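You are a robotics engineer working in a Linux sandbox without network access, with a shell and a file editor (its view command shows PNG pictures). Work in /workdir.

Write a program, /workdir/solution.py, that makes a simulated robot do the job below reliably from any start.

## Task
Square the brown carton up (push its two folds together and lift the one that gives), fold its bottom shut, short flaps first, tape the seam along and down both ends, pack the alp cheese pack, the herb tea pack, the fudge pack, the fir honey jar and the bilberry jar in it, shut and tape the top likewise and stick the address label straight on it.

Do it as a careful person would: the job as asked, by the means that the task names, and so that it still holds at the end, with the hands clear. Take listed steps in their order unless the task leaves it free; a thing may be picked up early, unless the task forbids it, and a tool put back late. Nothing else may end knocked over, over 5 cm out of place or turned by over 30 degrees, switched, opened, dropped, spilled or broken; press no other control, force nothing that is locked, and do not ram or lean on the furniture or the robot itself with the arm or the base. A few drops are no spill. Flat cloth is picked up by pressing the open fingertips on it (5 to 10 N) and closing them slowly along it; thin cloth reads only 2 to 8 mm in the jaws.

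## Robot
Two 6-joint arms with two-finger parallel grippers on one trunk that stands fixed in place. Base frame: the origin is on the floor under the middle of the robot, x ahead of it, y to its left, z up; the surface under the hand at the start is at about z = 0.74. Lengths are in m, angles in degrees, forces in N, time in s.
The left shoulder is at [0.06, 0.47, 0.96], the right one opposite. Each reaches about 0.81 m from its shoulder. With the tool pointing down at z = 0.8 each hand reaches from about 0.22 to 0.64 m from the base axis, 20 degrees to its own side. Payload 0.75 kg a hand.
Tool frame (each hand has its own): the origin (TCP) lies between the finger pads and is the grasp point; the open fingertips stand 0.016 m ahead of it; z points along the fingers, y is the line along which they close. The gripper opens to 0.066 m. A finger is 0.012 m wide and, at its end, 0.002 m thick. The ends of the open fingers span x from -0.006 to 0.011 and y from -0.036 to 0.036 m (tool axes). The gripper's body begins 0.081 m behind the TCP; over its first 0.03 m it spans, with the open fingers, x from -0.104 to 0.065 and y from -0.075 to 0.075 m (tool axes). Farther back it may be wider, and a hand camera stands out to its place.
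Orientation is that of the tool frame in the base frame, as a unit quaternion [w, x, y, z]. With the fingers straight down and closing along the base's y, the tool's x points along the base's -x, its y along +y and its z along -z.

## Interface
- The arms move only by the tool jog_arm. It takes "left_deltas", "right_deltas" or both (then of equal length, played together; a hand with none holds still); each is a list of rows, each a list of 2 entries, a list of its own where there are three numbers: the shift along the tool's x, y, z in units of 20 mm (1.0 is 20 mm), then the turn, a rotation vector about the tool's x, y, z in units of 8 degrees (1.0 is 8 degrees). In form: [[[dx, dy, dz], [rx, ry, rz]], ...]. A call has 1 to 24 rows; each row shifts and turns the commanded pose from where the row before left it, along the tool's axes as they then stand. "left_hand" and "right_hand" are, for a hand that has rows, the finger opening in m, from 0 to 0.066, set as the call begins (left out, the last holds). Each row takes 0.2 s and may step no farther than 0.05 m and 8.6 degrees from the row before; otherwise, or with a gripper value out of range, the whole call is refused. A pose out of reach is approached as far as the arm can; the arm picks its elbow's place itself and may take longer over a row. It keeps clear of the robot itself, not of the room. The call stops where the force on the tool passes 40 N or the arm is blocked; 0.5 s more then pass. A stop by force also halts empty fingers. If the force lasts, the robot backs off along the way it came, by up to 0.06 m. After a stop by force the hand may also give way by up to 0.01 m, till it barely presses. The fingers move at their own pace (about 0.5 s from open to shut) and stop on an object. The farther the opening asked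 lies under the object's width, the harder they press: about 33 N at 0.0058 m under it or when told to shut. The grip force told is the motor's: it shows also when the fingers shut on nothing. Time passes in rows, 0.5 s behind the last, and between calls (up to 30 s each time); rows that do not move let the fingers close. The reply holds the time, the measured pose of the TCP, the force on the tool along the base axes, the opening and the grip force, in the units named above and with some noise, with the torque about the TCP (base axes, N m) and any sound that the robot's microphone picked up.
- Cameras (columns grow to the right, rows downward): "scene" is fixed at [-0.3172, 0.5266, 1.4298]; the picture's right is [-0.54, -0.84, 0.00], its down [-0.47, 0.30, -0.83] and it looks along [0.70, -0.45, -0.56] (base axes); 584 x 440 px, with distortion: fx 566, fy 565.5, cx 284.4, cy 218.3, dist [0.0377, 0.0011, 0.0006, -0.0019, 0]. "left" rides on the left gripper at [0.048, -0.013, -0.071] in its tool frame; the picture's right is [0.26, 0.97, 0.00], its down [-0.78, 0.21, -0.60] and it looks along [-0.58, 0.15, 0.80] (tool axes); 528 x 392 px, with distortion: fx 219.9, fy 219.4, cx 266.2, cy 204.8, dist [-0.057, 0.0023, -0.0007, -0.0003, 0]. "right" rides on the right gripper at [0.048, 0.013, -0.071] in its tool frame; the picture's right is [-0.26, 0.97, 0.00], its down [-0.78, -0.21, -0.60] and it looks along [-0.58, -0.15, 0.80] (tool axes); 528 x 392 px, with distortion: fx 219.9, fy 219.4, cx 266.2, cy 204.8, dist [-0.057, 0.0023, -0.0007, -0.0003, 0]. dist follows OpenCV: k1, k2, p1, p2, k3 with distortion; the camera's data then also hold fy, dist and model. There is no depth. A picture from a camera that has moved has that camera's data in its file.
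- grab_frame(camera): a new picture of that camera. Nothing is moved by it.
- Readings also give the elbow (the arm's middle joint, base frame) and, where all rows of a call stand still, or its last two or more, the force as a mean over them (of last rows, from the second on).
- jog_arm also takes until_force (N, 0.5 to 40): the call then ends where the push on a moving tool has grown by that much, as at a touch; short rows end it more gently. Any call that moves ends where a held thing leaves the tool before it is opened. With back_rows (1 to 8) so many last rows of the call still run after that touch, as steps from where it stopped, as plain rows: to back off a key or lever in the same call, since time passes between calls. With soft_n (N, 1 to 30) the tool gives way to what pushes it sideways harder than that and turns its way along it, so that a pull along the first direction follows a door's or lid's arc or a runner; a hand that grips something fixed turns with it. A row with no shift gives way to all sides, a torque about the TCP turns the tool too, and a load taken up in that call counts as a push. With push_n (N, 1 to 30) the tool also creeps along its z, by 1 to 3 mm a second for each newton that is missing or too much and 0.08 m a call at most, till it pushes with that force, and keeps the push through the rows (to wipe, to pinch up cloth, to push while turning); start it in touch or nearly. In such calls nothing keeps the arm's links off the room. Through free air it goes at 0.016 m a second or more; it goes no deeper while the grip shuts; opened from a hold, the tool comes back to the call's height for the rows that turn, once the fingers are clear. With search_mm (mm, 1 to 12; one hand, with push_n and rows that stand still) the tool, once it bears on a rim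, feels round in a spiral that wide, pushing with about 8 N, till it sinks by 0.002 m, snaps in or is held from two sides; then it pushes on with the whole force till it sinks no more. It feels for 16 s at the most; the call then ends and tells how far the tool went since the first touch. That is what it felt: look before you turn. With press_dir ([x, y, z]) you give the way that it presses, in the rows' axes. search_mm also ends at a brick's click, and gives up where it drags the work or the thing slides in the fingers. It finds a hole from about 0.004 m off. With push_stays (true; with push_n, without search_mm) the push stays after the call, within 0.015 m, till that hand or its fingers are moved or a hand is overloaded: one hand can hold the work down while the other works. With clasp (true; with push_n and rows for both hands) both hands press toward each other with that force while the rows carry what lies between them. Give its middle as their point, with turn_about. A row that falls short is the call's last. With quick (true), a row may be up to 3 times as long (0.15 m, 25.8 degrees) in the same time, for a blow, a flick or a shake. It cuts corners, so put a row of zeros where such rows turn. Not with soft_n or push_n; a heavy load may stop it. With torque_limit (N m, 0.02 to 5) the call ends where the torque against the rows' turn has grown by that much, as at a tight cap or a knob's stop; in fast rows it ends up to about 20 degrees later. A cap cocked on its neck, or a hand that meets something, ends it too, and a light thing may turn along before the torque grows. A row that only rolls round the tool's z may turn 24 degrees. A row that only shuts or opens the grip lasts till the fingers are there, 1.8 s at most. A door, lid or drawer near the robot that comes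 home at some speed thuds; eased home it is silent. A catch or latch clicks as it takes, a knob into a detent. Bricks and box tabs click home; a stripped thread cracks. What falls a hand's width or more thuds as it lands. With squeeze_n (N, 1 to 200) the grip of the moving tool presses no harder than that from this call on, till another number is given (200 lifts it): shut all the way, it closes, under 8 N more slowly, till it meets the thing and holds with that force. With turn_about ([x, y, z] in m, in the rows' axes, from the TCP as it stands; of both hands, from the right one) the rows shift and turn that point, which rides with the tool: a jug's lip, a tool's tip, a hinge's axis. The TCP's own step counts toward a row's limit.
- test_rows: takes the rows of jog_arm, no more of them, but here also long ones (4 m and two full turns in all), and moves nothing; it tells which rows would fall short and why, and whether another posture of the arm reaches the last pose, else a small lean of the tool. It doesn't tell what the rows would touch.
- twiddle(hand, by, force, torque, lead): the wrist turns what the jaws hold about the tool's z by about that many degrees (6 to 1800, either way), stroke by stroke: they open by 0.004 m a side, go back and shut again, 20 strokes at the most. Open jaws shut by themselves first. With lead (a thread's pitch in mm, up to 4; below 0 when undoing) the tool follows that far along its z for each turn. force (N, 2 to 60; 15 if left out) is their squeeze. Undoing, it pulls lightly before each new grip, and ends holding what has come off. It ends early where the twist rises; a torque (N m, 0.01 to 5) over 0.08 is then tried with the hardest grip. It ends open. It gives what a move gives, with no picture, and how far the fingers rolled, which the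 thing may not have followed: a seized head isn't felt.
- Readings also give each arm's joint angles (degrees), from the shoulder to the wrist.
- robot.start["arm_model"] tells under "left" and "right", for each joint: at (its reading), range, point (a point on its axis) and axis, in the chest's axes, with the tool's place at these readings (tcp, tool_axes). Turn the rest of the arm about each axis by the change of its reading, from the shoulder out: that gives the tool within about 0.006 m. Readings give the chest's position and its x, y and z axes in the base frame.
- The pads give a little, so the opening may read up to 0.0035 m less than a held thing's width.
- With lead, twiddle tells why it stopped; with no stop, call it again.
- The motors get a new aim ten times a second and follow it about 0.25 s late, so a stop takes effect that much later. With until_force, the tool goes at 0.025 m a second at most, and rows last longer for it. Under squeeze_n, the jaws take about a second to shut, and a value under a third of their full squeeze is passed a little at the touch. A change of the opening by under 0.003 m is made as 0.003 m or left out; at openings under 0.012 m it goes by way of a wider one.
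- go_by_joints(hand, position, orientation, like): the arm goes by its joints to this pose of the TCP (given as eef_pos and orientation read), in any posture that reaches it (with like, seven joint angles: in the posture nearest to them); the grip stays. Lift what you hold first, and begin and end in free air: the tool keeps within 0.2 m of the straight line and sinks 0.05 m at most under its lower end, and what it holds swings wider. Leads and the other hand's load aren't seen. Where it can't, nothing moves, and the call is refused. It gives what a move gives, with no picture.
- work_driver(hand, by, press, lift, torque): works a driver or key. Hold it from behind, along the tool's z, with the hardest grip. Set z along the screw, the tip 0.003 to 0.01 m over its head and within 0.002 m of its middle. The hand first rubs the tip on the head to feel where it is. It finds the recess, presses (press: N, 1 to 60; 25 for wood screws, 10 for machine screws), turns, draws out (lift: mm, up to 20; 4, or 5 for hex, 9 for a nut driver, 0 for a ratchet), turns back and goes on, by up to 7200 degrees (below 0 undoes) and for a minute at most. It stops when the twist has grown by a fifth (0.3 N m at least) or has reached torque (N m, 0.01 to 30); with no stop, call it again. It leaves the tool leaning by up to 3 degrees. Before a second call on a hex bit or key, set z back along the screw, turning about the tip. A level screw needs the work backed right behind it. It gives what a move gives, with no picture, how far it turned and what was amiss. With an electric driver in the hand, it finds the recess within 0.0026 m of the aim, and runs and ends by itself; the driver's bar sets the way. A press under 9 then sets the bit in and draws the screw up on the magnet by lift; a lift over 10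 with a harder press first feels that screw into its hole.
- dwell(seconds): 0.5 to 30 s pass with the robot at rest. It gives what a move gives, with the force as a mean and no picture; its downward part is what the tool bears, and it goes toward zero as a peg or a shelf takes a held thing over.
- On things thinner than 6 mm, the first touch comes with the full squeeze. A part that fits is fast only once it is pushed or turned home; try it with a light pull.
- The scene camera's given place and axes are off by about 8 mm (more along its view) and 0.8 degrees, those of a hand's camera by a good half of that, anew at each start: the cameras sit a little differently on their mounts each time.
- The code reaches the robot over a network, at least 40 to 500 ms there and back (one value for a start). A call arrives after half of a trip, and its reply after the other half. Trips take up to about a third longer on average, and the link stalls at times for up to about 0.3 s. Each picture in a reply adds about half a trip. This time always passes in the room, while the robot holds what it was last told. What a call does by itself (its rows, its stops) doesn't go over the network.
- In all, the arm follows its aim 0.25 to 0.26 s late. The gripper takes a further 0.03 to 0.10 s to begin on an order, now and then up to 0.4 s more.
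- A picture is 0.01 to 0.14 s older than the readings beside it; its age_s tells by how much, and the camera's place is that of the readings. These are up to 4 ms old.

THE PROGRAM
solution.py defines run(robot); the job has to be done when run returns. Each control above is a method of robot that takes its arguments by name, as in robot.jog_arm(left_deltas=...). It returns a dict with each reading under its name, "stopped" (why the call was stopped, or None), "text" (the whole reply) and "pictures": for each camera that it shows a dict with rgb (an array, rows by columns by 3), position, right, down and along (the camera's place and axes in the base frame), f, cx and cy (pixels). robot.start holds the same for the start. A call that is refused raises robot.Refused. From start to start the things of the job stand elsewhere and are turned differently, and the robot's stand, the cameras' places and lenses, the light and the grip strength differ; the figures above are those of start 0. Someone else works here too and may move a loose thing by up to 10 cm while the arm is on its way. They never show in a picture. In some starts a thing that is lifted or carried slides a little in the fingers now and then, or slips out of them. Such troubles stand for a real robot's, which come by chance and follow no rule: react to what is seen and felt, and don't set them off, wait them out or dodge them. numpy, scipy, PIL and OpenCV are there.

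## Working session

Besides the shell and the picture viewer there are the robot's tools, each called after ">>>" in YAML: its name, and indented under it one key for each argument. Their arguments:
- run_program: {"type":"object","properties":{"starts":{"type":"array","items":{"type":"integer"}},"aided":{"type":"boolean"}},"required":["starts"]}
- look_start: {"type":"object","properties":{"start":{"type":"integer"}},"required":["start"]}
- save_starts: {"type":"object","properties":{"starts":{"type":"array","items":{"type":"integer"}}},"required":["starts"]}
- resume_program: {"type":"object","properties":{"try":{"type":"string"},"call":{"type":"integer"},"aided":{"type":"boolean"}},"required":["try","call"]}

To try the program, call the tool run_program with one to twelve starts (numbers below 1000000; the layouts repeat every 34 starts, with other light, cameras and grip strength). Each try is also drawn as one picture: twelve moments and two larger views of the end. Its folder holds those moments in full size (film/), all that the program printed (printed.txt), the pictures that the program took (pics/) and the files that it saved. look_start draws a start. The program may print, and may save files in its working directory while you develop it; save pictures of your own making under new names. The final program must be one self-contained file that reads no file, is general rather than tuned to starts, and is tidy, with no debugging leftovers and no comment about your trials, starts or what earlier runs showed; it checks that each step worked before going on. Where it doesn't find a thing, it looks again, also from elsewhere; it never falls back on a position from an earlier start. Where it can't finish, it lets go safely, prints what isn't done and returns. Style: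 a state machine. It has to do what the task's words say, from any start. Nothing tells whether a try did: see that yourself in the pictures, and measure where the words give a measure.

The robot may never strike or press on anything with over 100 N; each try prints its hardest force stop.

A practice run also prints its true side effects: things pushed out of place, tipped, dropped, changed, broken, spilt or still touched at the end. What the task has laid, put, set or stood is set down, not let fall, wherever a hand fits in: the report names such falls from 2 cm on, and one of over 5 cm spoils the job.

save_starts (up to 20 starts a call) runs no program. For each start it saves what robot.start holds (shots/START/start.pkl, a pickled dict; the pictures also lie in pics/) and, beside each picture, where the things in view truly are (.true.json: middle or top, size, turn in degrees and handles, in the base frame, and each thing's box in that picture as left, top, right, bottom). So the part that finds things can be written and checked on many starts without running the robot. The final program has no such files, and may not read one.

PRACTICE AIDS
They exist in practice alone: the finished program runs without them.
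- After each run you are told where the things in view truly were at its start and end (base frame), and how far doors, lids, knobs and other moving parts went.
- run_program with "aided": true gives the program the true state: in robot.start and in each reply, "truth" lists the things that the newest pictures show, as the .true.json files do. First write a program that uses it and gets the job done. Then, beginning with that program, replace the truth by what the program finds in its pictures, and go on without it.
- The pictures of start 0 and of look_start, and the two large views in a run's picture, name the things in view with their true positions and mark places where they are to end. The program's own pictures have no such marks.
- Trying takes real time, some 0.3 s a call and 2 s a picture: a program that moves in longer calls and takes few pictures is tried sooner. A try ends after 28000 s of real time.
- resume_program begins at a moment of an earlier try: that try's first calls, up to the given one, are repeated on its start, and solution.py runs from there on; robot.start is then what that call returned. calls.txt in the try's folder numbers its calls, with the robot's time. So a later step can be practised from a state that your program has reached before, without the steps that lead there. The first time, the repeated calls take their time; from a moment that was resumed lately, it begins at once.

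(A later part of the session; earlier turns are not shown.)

View /workdir/runs/079_start53/film.png

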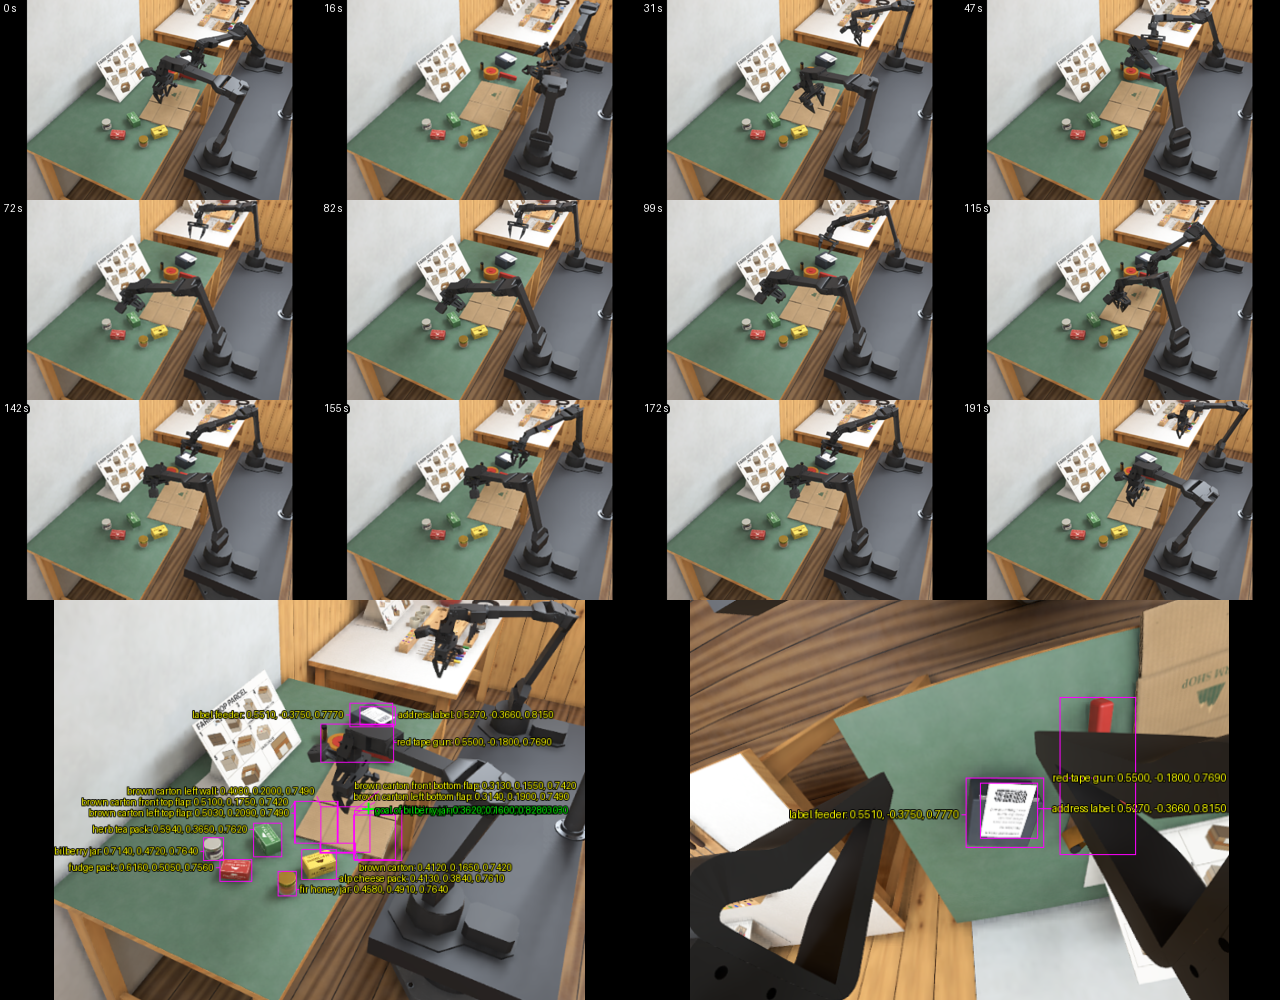

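```bash
cd /workdir && cat src/p4_cell.py
```

```text
# ---------------------------------------------------------------- the workplace

# Joint angles from which either hand's camera looks over its half of the table.
SURVEY = vec((90, 14, 128, -104, 63, -80), (81, -3, 118, -69, 50, -117), (73, 2, 128, -50, 52, 11),
             (70, 0, 114, -16, 56, 21), (15, 0, 106, 6, 97, 0), (11, 2, 107, -22, 80, -89),
             (25, 38, 62, 15, 105, -79), (38, 29, 54, 31, 87, 115), (14, 25, 84, 57, 78, 101),
             (8, 25, 107, 83, 65, 94), (0, 19, 83, 33, 86, 72))
UNSEEN = [Block.spanning((-1, -1, 0), (1, 1, 0.85)), Block.spanning((0.57, -0.35, 0), (1, 0.35, 0.95)),
          Block.spanning((0.63, -0.35, 0), (1, 0.35, 1.07))]
RESTING = vec(15, -15, 110, 0, 85, 15)


class Cell:
    """The robot and what it knows about the things on its table."""

    def __init__(self, robot):
        self.robot = robot
        self.body = Body(robot)
        self.left, self.right = self.arms = self.body.arms
        self.cameras = {name: Camera(name, arm) for name, arm in
                        (("left", self.left), ("right", self.right), ("scene", None))}
        self.fields = {arm: View(self.cameras[arm.name], robot.start["pictures"][arm.name], [arm], [OPEN]) for arm in self.arms}
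        self.goods, self.gun, self.label = goods(), tape_gun(), address_label()
        self.loose = []             # the things that stand on the table
        self.fixed = UNSEEN
        self.edge = self.flat = self.carton = None
        self.attempt = 0            # how often the step in hand has failed
        self.held = None            # the tape gun's frame in that of the right hand, while that holds it

    def blocks(self, *but, carton=True):
        """What the arms have to keep clear of."""
        things = [block for thing in self.loose if thing not in but for block in thing.blocks]
        if carton and self.carton:
            things += self.carton.blocks
        elif carton and self.flat is not None:
            things.append(Block.spanning((-0.142, -0.205, 0), (0.142, 0.205, 0.013), on_table(*self.flat)))
        return self.fixed + things

    def hiders(self, sought=None):
        """What may stand between a camera and a thing, or else the carton."""
        shapes = [placed(thing.frame, cuboid(thing.low, thing.high) if thing is self.label else thing.shape)
                  for thing in self.loose if thing is not sought]
        if self.held is not None and sought is not self.gun:
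            shapes.append(placed(self.right.where @ self.held, GUN))
        if sought and self.carton:
            shapes.append(self.carton.shape)
        return np.concatenate(shapes) if shapes else ()

    def travel(self, goals, gaps=None):
        self.body.travel(goals, self.blocks(), gaps)

    def snap(self, *names):
        gaps = [self.body.opening(arm) for arm in self.arms]
        return [View(self.cameras[name], self.robot.grab_frame(camera=name)["pictures"][name], self.arms, gaps)
                for name in names]

    def rate(self, arm, ways, blocks, gap=None, touching=True, other=None):
        """For ways (lists of tool poses): a cost that grows as reach or room run short, and their joint angles."""
        ways = np.asarray(ways)
        q, margins = arm.joints(ways.reshape(-1, 4, 4))
        q, margins = q.reshape(len(ways), -1, 6), margins.reshape(len(ways), -1).min(1)
        swing = np.abs(np.diff(q, axis=1, prepend=q[:, :1])).max((1, 2))
        fine = (margins > 0) & (swing < 60)
        room = np.full(len(ways), -1.0)
        if fine.any():
            room[fine] = arm.clearance(q[fine].reshape(-1, 6), blocks, other, gap, touching).reshape(fine.sum(), -1).min(1)
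        costs = np.maximum(1 - margins / 12, 0) ** 2 + 2 * np.maximum(1 - room / 0.016, 0) ** 2
        for posture in arm.shunned:
            costs += 2 * np.maximum(1 - np.linalg.norm((q - posture) * JOINT_LEVER, axis=-1).min(1) / 0.08, 0)
        return np.where(fine & (room > -0.004), costs, np.inf), q

    def ranked(self, arm, way, options, blocks, dislike=lambda *option: 0, **conditions):
        """The options for which the arm can follow way(*option), the easiest first: cost, option, joint angles."""
        options = list(options)
        rated = zip(*self.rate(arm, [way(*option) for option in options], blocks, **conditions), options) if options else []
        ways = [(cost + dislike(*option) + 0.3 * np.linalg.norm((q[0] - arm.aim) * JOINT_LEVER), option, q)
                for cost, q, option in rated if np.isfinite(cost)]
        ways = sorted((entry for entry in ways if np.isfinite(entry[0])), key=lambda entry: entry[0])
        if not ways:
            raise NoWay(f"the {arm.name} arm has no way to get there")
        return ways

    def choose(self, *arguments, **conditions):
        return self.ranked(*arguments, **conditions)[0][1]

    def choose_pair(self, lefts, rights, gaps, dislike=lambda left, right: 0):
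        """Of the ranked options of both arms, the easiest two with which they keep clear of each other."""
        pairs = sorted(((a[0] + b[0] + dislike(a[1], b[1]), a, b) for a in lefts[:150] for b in rights[:300]),
                       key=lambda pair: pair[0])
        best, least = None, np.inf
        for cost, left, right in pairs[:4000]:
            if cost > least:
                break
            apart = self.left.apart(left[2], self.right.balls(right[2], gaps[1]), gaps[0]).min()
            cost += 3 * max(1 - apart / 0.03, 0) ** 2
            if apart > 0.005 and cost < least:
                best, least = {self.left: left[1], self.right: right[1]}, cost
        if not best:
            raise Trouble("the hands would be in each other's way")
        say(best.values(), round(least, 2))
        return best

    def vantage(self, arm, point, distance, azimuths, elevations=(40, 50, 60), other=None, sights=()):
        """A tool pose from which the hand's camera sees a point, and as many further sights as it can."""
        field = self.fields[arm]

        def way(toward, elevation, roll, farther, nod):
            ray = -cos(elevation) * heading(toward) - sin(elevation) * Z
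            sight = axes_from(vec(-nod, -0.26 * nod * arm.mirror, 0.97), Y)
            axes = axes_from(ray, heading(toward + 90)) @ spin(Z, roll) @ sight.T
            return [pose(point - distance * farther * ray - axes @ field.mount[:3, 3], axes)]

        def dislike(*option):
            shown = field.shows(within(way(*option)[0] @ field.mount, np.vstack([point, *sights])))
            return option[3] / 2 + 4 * np.mean(~shown)

        options = itertools.product(azimuths, elevations, range(0, 360, 45), (1, 1.2), (0.25, 0.42) if len(sights) else (0.25,))
        return way(*self.choose(arm, way, options, self.blocks(), dislike, gap=OPEN, touching=False, other=other))[0]

    def look(self, point, distance, azimuths, **options):
        """Pictures of a point from the scene camera and from the hands given, each from one of its azimuths."""
        goals, other = {}, None
        for arm in self.arms:
            if arm not in azimuths:
                other = arm.balls(arm.aim)
        for arm, choices in azimuths.items():
            goals[arm] = self.vantage(arm, point, distance, choices, other=other, **options)
            other = arm.balls(arm.joints(goals[arm])[0], OPEN)
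        self.travel(goals, {arm: OPEN for arm in goals})
        return self.snap(*(arm.name for arm in goals), "scene")

    def look_round(self, point, distance=0.33, **options):
        """Pictures of a point from either side. After trouble they are taken from elsewhere."""
        sides = vec(*((60, 80, 100, 120, 140), (110, 125, 140), (50, 65, 80, 95), (70, 90, 110, 130))[self.attempt])
        return self.look(point, distance + 0.012 * self.attempt,
                         {arm: -arm.mirror * sides for arm in self.arms if not len(arm.load)}, **options)

    def free_cells(self, thing, blocks, margin):
        """Where on the table a thing may be. The tape gun's place is that of its nose, which may lie close to anything."""
        free = GRID[..., 0] > self.edge
        for block in blocks * (thing is not self.gun):
            free &= block.distance(GRID + (TABLE + 0.007) * Z) > margin
        return free

    def survey(self):
        """Looks over the whole table, learns the errors of arms and cameras, and finds everything."""
        views = []
        for k, q in enumerate(SURVEY + (0, 1, -1, 2)[self.attempt] * vec(4, 0, 0, 0, 0, 20)):
            self.travel({arm: q for arm in self.arms}, {arm: OPEN for arm in self.arms})
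            views += self.snap("left", "right", *["scene"] * (k % 3 == 1))
        for camera in self.cameras.values():
            balance(camera, views)
        *guess, score = spot(views, "card", "card", FLAT, range(-50, 51, 5), 0.03)
        result = calibrate(views, list(self.cameras.values()), guess)
        if score < 0.3 or result.support < 0.4:
            raise Trouble("the flat carton was not found")
        for arm in self.arms:
            arm.aim = arm.read + arm.offsets
        self.flat, self.edge = result.values[:3], table_edge(views)
        leaflet = leaflet_block(views, self.flat[0] + 0.1)
        self.loose = []
        for thing in self.goods[::-1] + [self.gun, self.label]:
            free = self.free_cells(thing, [leaflet] + self.blocks()[len(self.fixed):], 0.012)
            side = np.sign(GRID[..., 1] - self.flat[1]) == (-1 if thing is self.gun or thing is self.label else 1)
            if not (thing.find(views, free & side) or thing.find(views, free)):
                raise Trouble(f"the {thing.name} was not found")
            self.loose.append(thing)
        self.fixed = [leaflet]

    def find_lying(self):
        """Finds the carton as it lies on one of its walls, flat or opened by any angle."""
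        centre = self.carton.frame[:3, 3] if self.carton else on_table(*self.flat)[:3, 3]
        views, best = self.look_round(centre, 0.36), 0.5
        for shear in ([self.carton.shear] if self.carton else []) + [0, 6, 20, 45, 70]:
            if shear:
                guess = Carton(lying((*centre[:2], self.flat[2]), shear), shear).sought(views)
                carton, result = guess.found(views, self.hiders(), 0.015, 6, 8, 1)
                carton, result = carton.found(views, self.hiders(), 0.008, 3, 4, 1)
                carton, flat = carton if carton.shear > 8 else None, flat_of(carton)
            else:
                *guess, _ = spot(views, "card", "card", FLAT, self.flat[2] + np.arange(-40, 41, 5), 0.03, near(centre, 0.25))
                result = fit(views, lambda values: placed(on_table(*values), FLAT), "card", guess, (0.02, 0.02, 5), 0.025,
                             hiders=self.hiders())
                carton, flat = None, result.values
                say('flat', flat, round(result.support, 2))
            if result.support > best:
                best, self.carton, self.flat = result.support, carton, flat
            if best > 0.75:
                break
        if best == 0.5:
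            raise Trouble("the carton was not found")

    def find_carton(self, views, shift=0.015, turn=6, shear=3, flaps=3, uppers=()):
        """Brings what is known of the opened carton up to date, given how far it may be off and how its flaps may stand."""
        guesses = [replace(self.carton, upper=upper) for upper in uppers] or [self.carton]
        fits = [guess.found(views, self.hiders(), shift, turn, shear, flaps) for guess in guesses]
        for wide in True, False:
            carton, result = max(fits, key=lambda pair: pair[1].support)
            if result.support < 0.75:
                fits.append((self.carton.sought(views) if wide else carton).found(views, self.hiders(), 0.015, 6, shear, flaps))
        carton, result = max(fits, key=lambda pair: pair[1].support)
        if result.support < 0.52:
            raise Trouble("the carton does not show where it should be")
        self.carton = carton

    def likeliest(self, guesses):
        """Of some named guesses at how the carton stands, the one that a fresh look bears out best."""
        views = self.look_round(vec(*self.carton.frame[:2, 3], TABLE + 0.1), 0.4)
        fits = [(name, *guess.sought(views).found(views, self.hiders(), 0.015, 6, 8, 5)) for name, guess in guesses]
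        name, carton, result = max(fits, key=lambda entry: entry[2].support)
        if result.support < 0.55:
            raise Trouble("the carton does not stand or lie in a way that can be worked with")
        return name, carton

    def inspect(self, shift=0.012, flaps=6, uppers=()):
        """Looks at the standing carton from both sides."""
        views = self.look_round(self.carton.frame[:3, 3] + 0.04 * Z, sights=self.carton.rims)
        self.find_carton(views, shift, 400 * shift, 4, flaps, uppers)
        return views

    def measure_flaps(self, *flaps):
        """Looks at the standing carton and seeks some of its flaps, which may have come to rest at any angle."""
        views = self.inspect(0.02, (5, 8, 5, 8))
        for flap in flaps:
            self.carton.upper[flap] = self.carton.flap_angle(views, flap, np.arange(-64, 75 if flap % 2 else 110, 3))
        say('flaps', self.carton.upper)
        self.find_carton(views, 0.005, 2, 2, (0, 8, 0, 8))

    def confirm(self, name, shape, colour, thing=None):
        """Checks, from where the hands are, that a thing still is where it was seen."""
        result = fit(self.snap("left", "right", "scene"), lambda values: placed(pose((*values, 0)), shape), colour,
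                     (0, 0), (0.003, 0.003), 0.012, hiders=self.hiders(thing))
        say('confirm', name, result.values, round(result.support, 2), result.marks)
        if result.marks > 20 and result.support < 0.3 - 0.08 * self.attempt:
            raise Trouble(f"the {name} has been moved")

    def find_thing(self, thing, distance=0.22, arm=None):
        """Takes a close look at a thing, and wider ones if it doesn't show plainly where it was."""
        arm = arm or (self.left if thing.place[1] > 0 else self.right)
        free = self.free_cells(thing, self.blocks(thing, carton=False) + (self.carton.blocks[:1] if self.carton else []), 0)

        def look(farther, sides, **options):
            centre = thing.block.frame[:3, 3]
            return self.look(centre, distance * farther, {arm: azimuth(arm.shoulder - centre) + vec(*sides)}, **options)

        def shows(views, radius, least):
            return thing.find(views, free & near(thing.place, radius), self.hiders(thing), least)

        def shows_closely():
            return shows(look(1, (-40, 0, 40), elevations=(65, 80))[:1], 0.02, 0.95)

        if shows_closely():
            return
        views, last = [], thing.place
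        for radius, farther, least in (0.14, 1.5, 0.8), (0.3 + 0.1 * self.attempt, 1.7, 0.55):
            views += look(farther, (-40, 0, 40), elevations=(65, 80))
            with suppress(NoWay):
                views += look(farther, (-100, 100))[:1]
            if shows(views, radius, least):
                if np.linalg.norm((thing.place - last)[:2]) > 0.02:
                    shows_closely()
                return
        raise Trouble(f"the {thing.name} was not found")

    def confirm_carton(self):
        self.confirm("carton", self.carton.shape if self.carton else placed(on_table(*self.flat), FLAT), "card")

    def confirm_thing(self, thing):
        self.confirm(thing.name, placed(thing.frame, thing.shape), thing.outline, thing)

    def approach(self, goals, gaps, backs, check=None, step=0.015):
        """Travels to points short of the goals by the given shifts, makes a last check, then goes straight in."""
        self.travel({arm: shifted(goal, backs[arm]) for arm, goal in goals.items()}, gaps)
        if check:
            check()
        self.body.trim(*goals, tolerance=0.003)
        self.body.move({arm: [shifted(goal, short * unit(backs[arm])) for short in (0.012, 0.006, 0.002, 0)]
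                        for arm, goal in goals.items()}, step=step)
```

```bash
cd /workdir && cat src/p1_arm.py
```

```text
# ---------------------------------------------------------------- the arms

UPPER_ARM, FOREARM, HAND, ELBOW_BEND = 0.30594, 0.3, 0.2, 11.31
WRIST_REACH = 0.601
# The wrist stays bent to one side, because rows can't pass through its straight position.
JOINT_LOW = vec(-168, -98, 8, -168, 10, -168)
JOINT_HIGH = vec(168, 66, 172, 168, 121, 168)
JOINT_LEVER = np.radians(vec(0.5, 0.5, 0.4, 0.2, 0.2, 0.12))
JOINT_FRICTION = vec(0.1, 0.95, 0.48, 0.15, 0.15, 0.1)
JOINT_STIFFNESS = vec(160, 170, 150, 70, 45, 6)
FINGERTIP = 0.016
OPEN = 0.066
DOWN = axes_from(-Z, Y)
FINGER_RINGS = vec(0.001, 0.011, 0.023, 0.038, 0.055, 0.075)
TIP_BALLS = 12
HAND_BALLS = np.array([(0, y, -0.092, 0.02) for y in (-0.058, -0.03, 0, 0.03, 0.058)]
                      + [(0.05, y, -0.086, 0.017) for y in (-0.012, 0.012)]
                      + [(-0.082, 0, -0.12, 0.03), (-0.04, 0, -0.125, 0.026)]
                      + [(0, 0, z, 0.036) for z in (-0.128, -0.165, -0.2)])
NO_LOAD = np.zeros((0, 4))
ROBOT_BLOCKS = [Block.spanning((-0.3, -0.64, 0.6), (0.18, 0.64, 0.83)),
                Block.spanning((-0.26, -0.06, 0.8), (-0.14, 0.06, 1.8))]


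def at_tip(point, axes):
    """The tool pose with the fingertips at a point."""
    return pose(point - FINGERTIP * axes[:, 2], axes)


def leaning(degrees, toward):
    """Tool axes, pointing down but for a lean toward an azimuth, the jaws closing in the plane of the lean."""
    return spin(Z, toward + 90) @ spin(X, degrees) @ DOWN


def rolled(frame):
    """The same grip with the two fingers swapped."""
    return frame @ pose(axes=spin(Z, 180))


class Arm:
    """One arm: its kinematics, its shape and what it was last told."""

    def __init__(self, name):
        self.name = name
        self.mirror = -1 if name == "left" else 1
        self.shoulder = vec(0.06, -0.47 * self.mirror, 0.96)
        self.offsets = np.zeros(6)      # true joint angles less their readings
        self.read = np.zeros(6)         # the joint angles that the motors report
        self.aim = np.zeros(6)          # the true joint angles wanted
        self.sent = np.zeros(6)         # the command that is to bring them about
        self.drift = np.zeros(6)        # the way that each joint last moved
        self.push = np.zeros(3)         # the force that the hand is to exert
        self.push_point = FINGERTIP * Z
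        self.gap = OPEN
        self.shunned = []               # joint angles at which the robot would not go on
        self.hold()

    def hold(self, frame=pose(axes=DOWN), balls=NO_LOAD, weight=0.0, max_tilt=120):
        """Notes what the hand holds: its frame in the tool's, balls round it, its weight and how far its z may tip."""
        self.load = np.c_[carry(frame, balls[:, :3]), balls[:, 3]]
        self.weight, self.upward, self.max_tilt = weight, frame[:3, 2], max_tilt

    def chain(self, q):
        """The elbow, the wrist, and the axes of the base, the forearm and the tool."""
        base = spin(Z, self.mirror * q[..., 0])
        elbow = self.shoulder + UPPER_ARM * (base @ spin(Y, q[..., 1] + ELBOW_BEND))[..., 2]
        fore = base @ spin(Y, q[..., 1] + q[..., 2])
        tool = fore @ spin(Z, self.mirror * q[..., 3]) @ spin(Y, q[..., 4]) @ spin(Z, self.mirror * q[..., 5])
        return elbow, elbow + FOREARM * fore[..., 2], base, fore, tool

    def tool(self, q):
        _, wrist, _, _, axes = self.chain(q)
        return pose(wrist + HAND * axes[..., 2], axes)

    def joints(self, frames):
        """Joint angles for tool poses, and how far inside its range the arm stays (degrees or mm)."""
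        frames = np.asarray(frames)
        span = frames[..., :3, 3] - HAND * frames[..., :3, 2] - self.shoulder
        reach = np.linalg.norm(span, axis=-1)
        fold = np.degrees(np.arccos(np.clip(
            (reach ** 2 - UPPER_ARM ** 2 - FOREARM ** 2) / (2 * UPPER_ARM * FOREARM), -1, 1)))
        upper = np.degrees(np.arccos(span[..., 2] / reach)
                           - np.arctan2(FOREARM * sin(fold), UPPER_ARM + FOREARM * cos(fold)))
        m = np.swapaxes(spin(Z, azimuth(span)) @ spin(Y, upper + fold), -1, -2) @ frames[..., :3, :3]
        q = np.stack([self.mirror * azimuth(span), upper - ELBOW_BEND, fold + ELBOW_BEND,
                      self.mirror * azimuth(m[..., :, 2]), np.degrees(np.arccos(np.clip(m[..., 2, 2], -1, 1))),
                      self.mirror * np.degrees(np.arctan2(m[..., 2, 1], -m[..., 2, 0]))], -1)
        return q, np.minimum(np.minimum(q - JOINT_LOW, JOINT_HIGH - q).min(-1), 1000 * (WRIST_REACH - reach))

    def drawn_in(self, frame):
        """A tool pose, shifted toward the shoulder as far as is needed to bring it well within reach."""
        span = frame[:3, 3] - HAND * frame[:3, 2] - self.shoulder
        return shifted(frame, -unit(span) * max(np.linalg.norm(span) + 0.012 - WRIST_REACH, 0))

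    def give(self, q, force):
        """How far the joints yield when the hand exerts a force."""
        elbow, wrist, base, fore, tool = self.chain(q)
        point = wrist + tool @ (HAND * Z + self.push_point)
        axes = [self.mirror * Z, base[:, 1], base[:, 1], self.mirror * fore[:, 2],
                (fore @ spin(Z, self.mirror * q[3]))[:, 1], self.mirror * tool[:, 2]]
        pivots = np.array([self.shoulder, self.shoulder, elbow, wrist, wrist, wrist])
        return np.degrees(np.cross(axes, point - pivots) @ force / JOINT_STIFFNESS)

    def hand_balls(self, gap, load):
        """Balls (x, y, z, radius) that fill the hand and its load, in the tool frame, fingertips first."""
        radius = np.minimum(0.001 + 0.195 * FINGER_RINGS, 0.012)
        width = np.minimum(0.006 + 0.39 * FINGER_RINGS, 0.03) - radius
        fingers = [(a * w, b * (gap / 2 + r), FINGERTIP - d, r)
                   for d, r, w in zip(FINGER_RINGS, radius, width) for a in (-1, 1) for b in (-1, 1)]
        return np.vstack([fingers, HAND_BALLS, load])

    def balls(self, q, gap=None, load=None):
        """Centres and radii of balls that fill the arm, for each row of joint angles. The upper arm's come last."""
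        hand = self.hand_balls(self.gap if gap is None else gap, self.load if load is None else load)
        elbow, wrist, _, _, tool = self.chain(np.atleast_2d(q))
        centres = [wrist[:, None] + (hand[:, :3] + HAND * Z) @ np.swapaxes(tool, 1, 2),
                   wrist[:, None] + vec(0.15, 0.3, 0.45, 0.6, 0.8)[:, None] * (elbow - wrist)[:, None],
                   elbow[:, None] + vec(0, 0.25, 0.5, 0.75, 1)[:, None] * (self.shoulder - elbow)[:, None],
                   np.broadcast_to(self.shoulder - 0.08 * Z, (len(tool), 1, 3))]
        return np.concatenate(centres, 1), np.r_[hand[:, 3], [0.038] * 5, 0.055, 0.045, 0.045, 0.045, 0.08, 0.1]

    def apart(self, q, other, gap=None):
        """The room left to the balls of the other arm, for each row of joint angles."""
        centres, radii = self.balls(q, gap)
        distances = np.linalg.norm(centres[:, :, None] - other[0][:, None], axis=-1)
        return (distances - radii[:, None] - other[1]).min((1, 2)) - 0.008

    def rooms(self, q, blocks, other=None, gap=None, touching=False):
        """The room between the arm and each obstacle, for each row of joint angles.

        other holds the balls of the other arm. With touching, the fingertips and the load don't count.
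        """
        centres, radii = self.balls(q, gap)
        moving = np.arange(len(radii) - 6)
        if touching:
            moving = np.r_[TIP_BALLS:len(moving) - 5 - len(self.load), moving[-5:]]
        points, sizes = centres[:, moving], radii[moving]
        room = [(block.distance(points) - sizes).min(1) for block in blocks + ROBOT_BLOCKS]
        room.append((points[..., 2] - TABLE - sizes).min(1))
        own = np.linalg.norm(points[:, :-5, None] - centres[:, None, -5:], axis=-1)
        room.append((own - sizes[:-5, None] - radii[-5:]).min((1, 2)))
        if other is not None:
            room.append(self.apart(q, other, gap))
        return np.array(room)

    def clearance(self, *arguments):
        return self.rooms(*arguments).min(0)

    @property
    def where(self):
        """The tool's pose as measured."""
        return self.tool(self.read + self.offsets)

    @property
    def target(self):
        return self.tool(self.aim)

    @property
    def tip(self):
        return carry(self.where, FINGERTIP * Z)


def joint_line(points, spacing):
    """Evenly spaced joint angles along a chain of joint angles, both ends included."""
    points = np.array(points)
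    along = np.r_[0, np.cumsum(np.linalg.norm(np.diff(points, axis=0) * JOINT_LEVER, axis=1) + 1e-9)]
    marks = np.linspace(0, along[-1], int(along[-1] / spacing) + 2)
    return np.column_stack([np.interp(marks, along, joint) for joint in points.T])


def find_route(arm, goal, blocks, other, gap):
    """A chain of joint angles from the arm's aim to a goal that keeps clear of everything, or None."""
    ends = np.array([arm.aim, goal])
    end_rooms = arm.rooms(ends, blocks, other, gap)[:, None] - 0.003
    rng = np.random.default_rng(0)

    def clear(a, b):
        line = joint_line([a, b], 0.015)
        from_ends = np.linalg.norm((line[:, None] - ends) * JOINT_LEVER, axis=-1)
        wanted = np.minimum((end_rooms + 0.12 * from_ends).min(2), 0.022)
        return (np.all(arm.tool(line)[:, 2, :3] @ arm.upward > cos(arm.max_tilt))
                and np.all(arm.rooms(line, blocks, other, gap) > wanted))

    def length(chain):
        return np.linalg.norm(np.diff(chain, axis=0) * JOINT_LEVER, axis=1).sum()

    def shortened(chain):
        for _ in range(60):
            marks = joint_line(chain, 0.03)
            i, j = np.sort(rng.choice(len(marks), 2, replace=False))
            along = np.array([length(chain[:k + 1]) for k in range(len(chain))]) / length(chain) * (len(marks) - 1)
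            shorter = np.vstack([chain[along < i], marks[[i, j]], chain[along > j + 1e-6]])
            if length(shorter) < length(chain) - 0.01 and clear(marks[i], marks[j]):
                chain = shorter
        return chain

    if clear(*ends):
        return ends
    trees = [[ends[:1]], [ends[1:]]]
    for k in range(1200):
        grown, opposite = trees[k % 2], trees[1 - k % 2]
        if k < 12:
            sample = arm.joints(shifted(arm.tool(ends[k % 2]), 0.04 * (1 + k // 2) * Z))[0]
        else:
            sample = ends[0] + rng.uniform(-0.2, 1.2, 6) * (ends[1] - ends[0]) + rng.normal(0, 30, 6)
        sample = np.clip(sample, JOINT_LOW + (3, 3, 22, 3, 3, 3), JOINT_HIGH - 3)
        branch = min(grown, key=lambda chain: length([chain[-1], sample]))
        node = branch[-1] + (sample - branch[-1]) * min(1, rng.uniform(0.04, 0.3) / length([branch[-1], sample]))
        if not clear(branch[-1], node):
            continue
        grown.append(np.vstack([branch, node]))
        for meeting in sorted(opposite, key=lambda chain: length([chain[-1], node]))[:2]:
            if clear(node, meeting[-1]):
                chain = np.vstack([grown[-1], meeting[::-1]])
                return shortened(chain[::-1] if k % 2 else chain)
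    return None


class Body:
    """Moves the two arms and keeps their readings."""

    def __init__(self, robot):
        self.robot = robot
        self.left, self.right = self.arms = Arm("left"), Arm("right")
        self.sounds = []
        self.note(robot.start)
        for arm in self.arms:
            self.adopt(arm)

    def other(self, arm):
        return self.right if arm is self.left else self.left

    def note(self, reply):
        self.reply = reply
        if reply.get("heard"):
            self.sounds.append(str(reply["heard"]))
        for arm in self.arms:
            w, x, y, z = reply[arm.name + "_orientation"]
            frame = pose(reply[arm.name + "_eef_pos"], Rotation.from_quat([x, y, z, w]).as_matrix())
            arm.read = arm.joints(frame)[0]

    @staticmethod
    def adopt(arm):
        """Takes the measured pose as the commanded one, as the robot does after a stop."""
        arm.sent, arm.aim = arm.read.copy(), arm.read + arm.offsets
        arm.drift, arm.push = np.zeros(6), np.zeros(3)

    def opening(self, arm):
        return self.reply[arm.name + "_finger_gap"]

    def force(self, arm):
        return vec(*self.reply[arm.name + "_contact_force"])

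    def play(self, tracks, rest=1, push=None, gaps=None, **options):
        """Follows rows of joint angles, leading the soft joints by their friction and by the push wanted."""
        count = len(next(iter(tracks.values())))
        states = {}
        for arm, track in tracks.items():
            force = vec(*(push or {}).get(arm, arm.push))
            aim, drift, rows = arm.aim, arm.drift, [np.r_[arm.sent, arm.aim, arm.drift, arm.push]]
            for k, q in enumerate(track, 1):
                now = arm.push + (force - arm.push) * k / count
                drift, aim = np.clip(drift + (q - aim) / 0.15, -1, 1), q
                rows.append(np.r_[q - arm.offsets + JOINT_FRICTION * drift + arm.give(q, now + arm.weight * Z), q, drift, now])
            states[arm] = np.array(rows)
        parts = np.ones(count)
        for arm, rows in states.items():
            frames = arm.tool(rows[:, :6])
            parts = np.maximum.reduce([parts, np.linalg.norm(np.diff(frames[:, :3, 3], axis=0), axis=1) / 0.042,
                                       np.linalg.norm(turn_between(frames[:-1], frames[1:]), axis=1) / 7.8])
        marks = np.r_[0, np.concatenate([k + np.arange(1, n + 1) / n for k, n in enumerate(np.ceil(parts))]),
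                      [count] * rest]
        for arm, rows in states.items():
            states[arm] = np.column_stack([np.interp(marks, np.arange(count + 1), column) for column in rows.T])
        for arm, gap in (gaps or {}).items():
            options[arm.name + "_hand"] = arm.gap = float(gap)
        for first in range(0, len(marks) - 1, 24):
            self.send({arm: rows[first:first + 25] for arm, rows in states.items()}, options)

    def send(self, states, options):
        deltas = {}
        for arm, rows in states.items():
            frames = arm.tool(rows[:, :6])
            shifts = np.einsum("nij,ni->nj", frames[:-1, :3, :3], np.diff(frames[:, :3, 3], axis=0))
            turns = turn_between(frames[:-1], frames[1:])
            deltas[arm.name + "_deltas"] = np.stack([shifts / 0.02, turns / 8], 1).tolist()
            arm.sent, arm.aim, arm.drift, arm.push = np.split(rows[-1], [6, 12, 18])
        self.note(self.robot.jog_arm(**deltas, **options))
        short = any("out of reach" in key for key in self.reply)
        if short or self.reply["stopped"]:
            for arm in states:
                self.adopt(arm)
                arm.shunned += [arm.aim] if short else []
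            raise Trouble("a pose was out of reach" if short else f"the arm stopped: {self.reply['stopped']}")

    def move(self, ways, step=0.025, turn=6.0, rows=1, **options):
        """Goes in straight lines through one or more tool poses for each arm, the arms in step."""
        ways = {arm: np.concatenate([[arm.target], np.reshape(way, (-1, 4, 4))]) for arm, way in ways.items()}
        counts = rows
        for way in ways.values():
            counts = np.maximum(counts, np.maximum(np.linalg.norm(np.diff(way[:, :3, 3], axis=0), axis=1) / step,
                                                   np.linalg.norm(turn_between(way[:-1], way[1:]), axis=1) / turn))
        counts = np.ceil(counts - 1e-6)
        tracks = {}
        for arm, way in ways.items():
            frames = np.concatenate([between(a, b, np.arange(1, n + 1) / n) for a, b, n in zip(way, way[1:], counts)])
            tracks[arm], margins = arm.joints(frames)
            jumps = np.abs(np.diff(np.vstack([arm.aim, tracks[arm]]), axis=0))
            if margins.min() < min(-3, arm.joints(way[0])[1] - 1) or jumps.max() > 60:
                raise Trouble(f"the {arm.name} arm can't follow its way")
        self.play(tracks, **options)

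    def stay(self, *arms, **options):
        self.move({arm: arm.target for arm in arms}, **options)

    def grip(self, arm, gap, **options):
        self.stay(arm, gaps={arm: gap}, rest=4, **options)

    def feel(self, directions, limit, stride=0.004):
        """Moves hands on till each meets something, and leaves them just touching. Tells how far each went."""
        def resistance(arm):
            return (1500 * (arm.target - arm.where)[:3, 3] - self.force(arm)) @ directions[arm]

        starts = {arm: arm.target for arm in directions}
        idle = {arm: np.clip(resistance(arm), 0, 7) for arm in directions}
        for _ in range(int(limit / stride) + 3):
            free = [arm for arm in directions if resistance(arm) < idle[arm] + 12]
            if not free:
                break
            self.move({arm: shifted(arm.target, stride * directions[arm]) for arm in free})
        else:
            raise Trouble("a hand did not meet what it felt for")
        gone = {arm: ((arm.where - starts[arm])[:3, 3] @ way) * way for arm, way in directions.items()}
        self.move({arm: shifted(starts[arm], gone[arm]) for arm in directions}, rest=0)
        return gone

    def settle(self, *arms):
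        """In free air, learns how far each arm sags under its command, to make up for it from now on."""
        for arm in arms:
            arm.sent = arm.sent + 0.7 * np.clip(arm.read + arm.offsets - arm.aim, -3, 3)

    def trim(self, *arms, tolerance=0.0015):
        """In free air, moves the hands on till they are measured where they were told to go."""
        for _ in range(2):
            goals = {arm: arm.target for arm in arms if np.linalg.norm(
                carry(arm.where, arm.push_point) - carry(arm.target, arm.push_point)) > tolerance}
            for arm in goals:
                error = np.clip(arm.read + arm.offsets - arm.aim, -4, 4)
                arm.aim, arm.sent = arm.aim + error, arm.sent + error
            if goals:
                self.move(goals, rest=1)

    def travel(self, goals, blocks, gaps=None):
        """Takes the arms to tool poses (or joint angles) by routes that keep clear of the blocks and each other."""
        goals = {arm: goal if goal.ndim == 1 else arm.joints(goal)[0] for arm, goal in goals.items()}
        gaps = gaps or {}
        if any(arm.joints(arm.tool(q))[1] < -3 or q[2] < 16 for arm, q in goals.items()):
            raise Trouble("a goal is out of reach")
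        for order in itertools.permutations(goals):
            routes, standing = {}, {arm: arm.aim for arm in self.arms}
            for arm in order:
                other = self.other(arm)
                route = find_route(arm, goals[arm], blocks, other.balls(standing[other]), gaps.get(arm))
                if route is None:
                    break
                routes[arm], standing[arm] = route, goals[arm]
            else:
                break
        else:
            raise Trouble("no clear route")
        lines = {arm: joint_line(route, 0.035) for arm, route in routes.items()}
        count = max(map(len, lines.values()))
        even = {arm: line[np.minimum(np.arange(count), len(line) - 1)] for arm, line in lines.items()}
        together = len(even) == 1 or self.left.apart(even[self.left], self.right.balls(even[self.right])).min() > 0.025
        for batch in [even] if together else [{arm: line} for arm, line in lines.items()]:
            self.play({arm: line[1:] for arm, line in batch.items()}, rest=2,
                      push={arm: np.zeros(3) for arm in batch}, gaps={arm: gaps[arm] for arm in batch if arm in gaps})
            self.settle(*batch)
```

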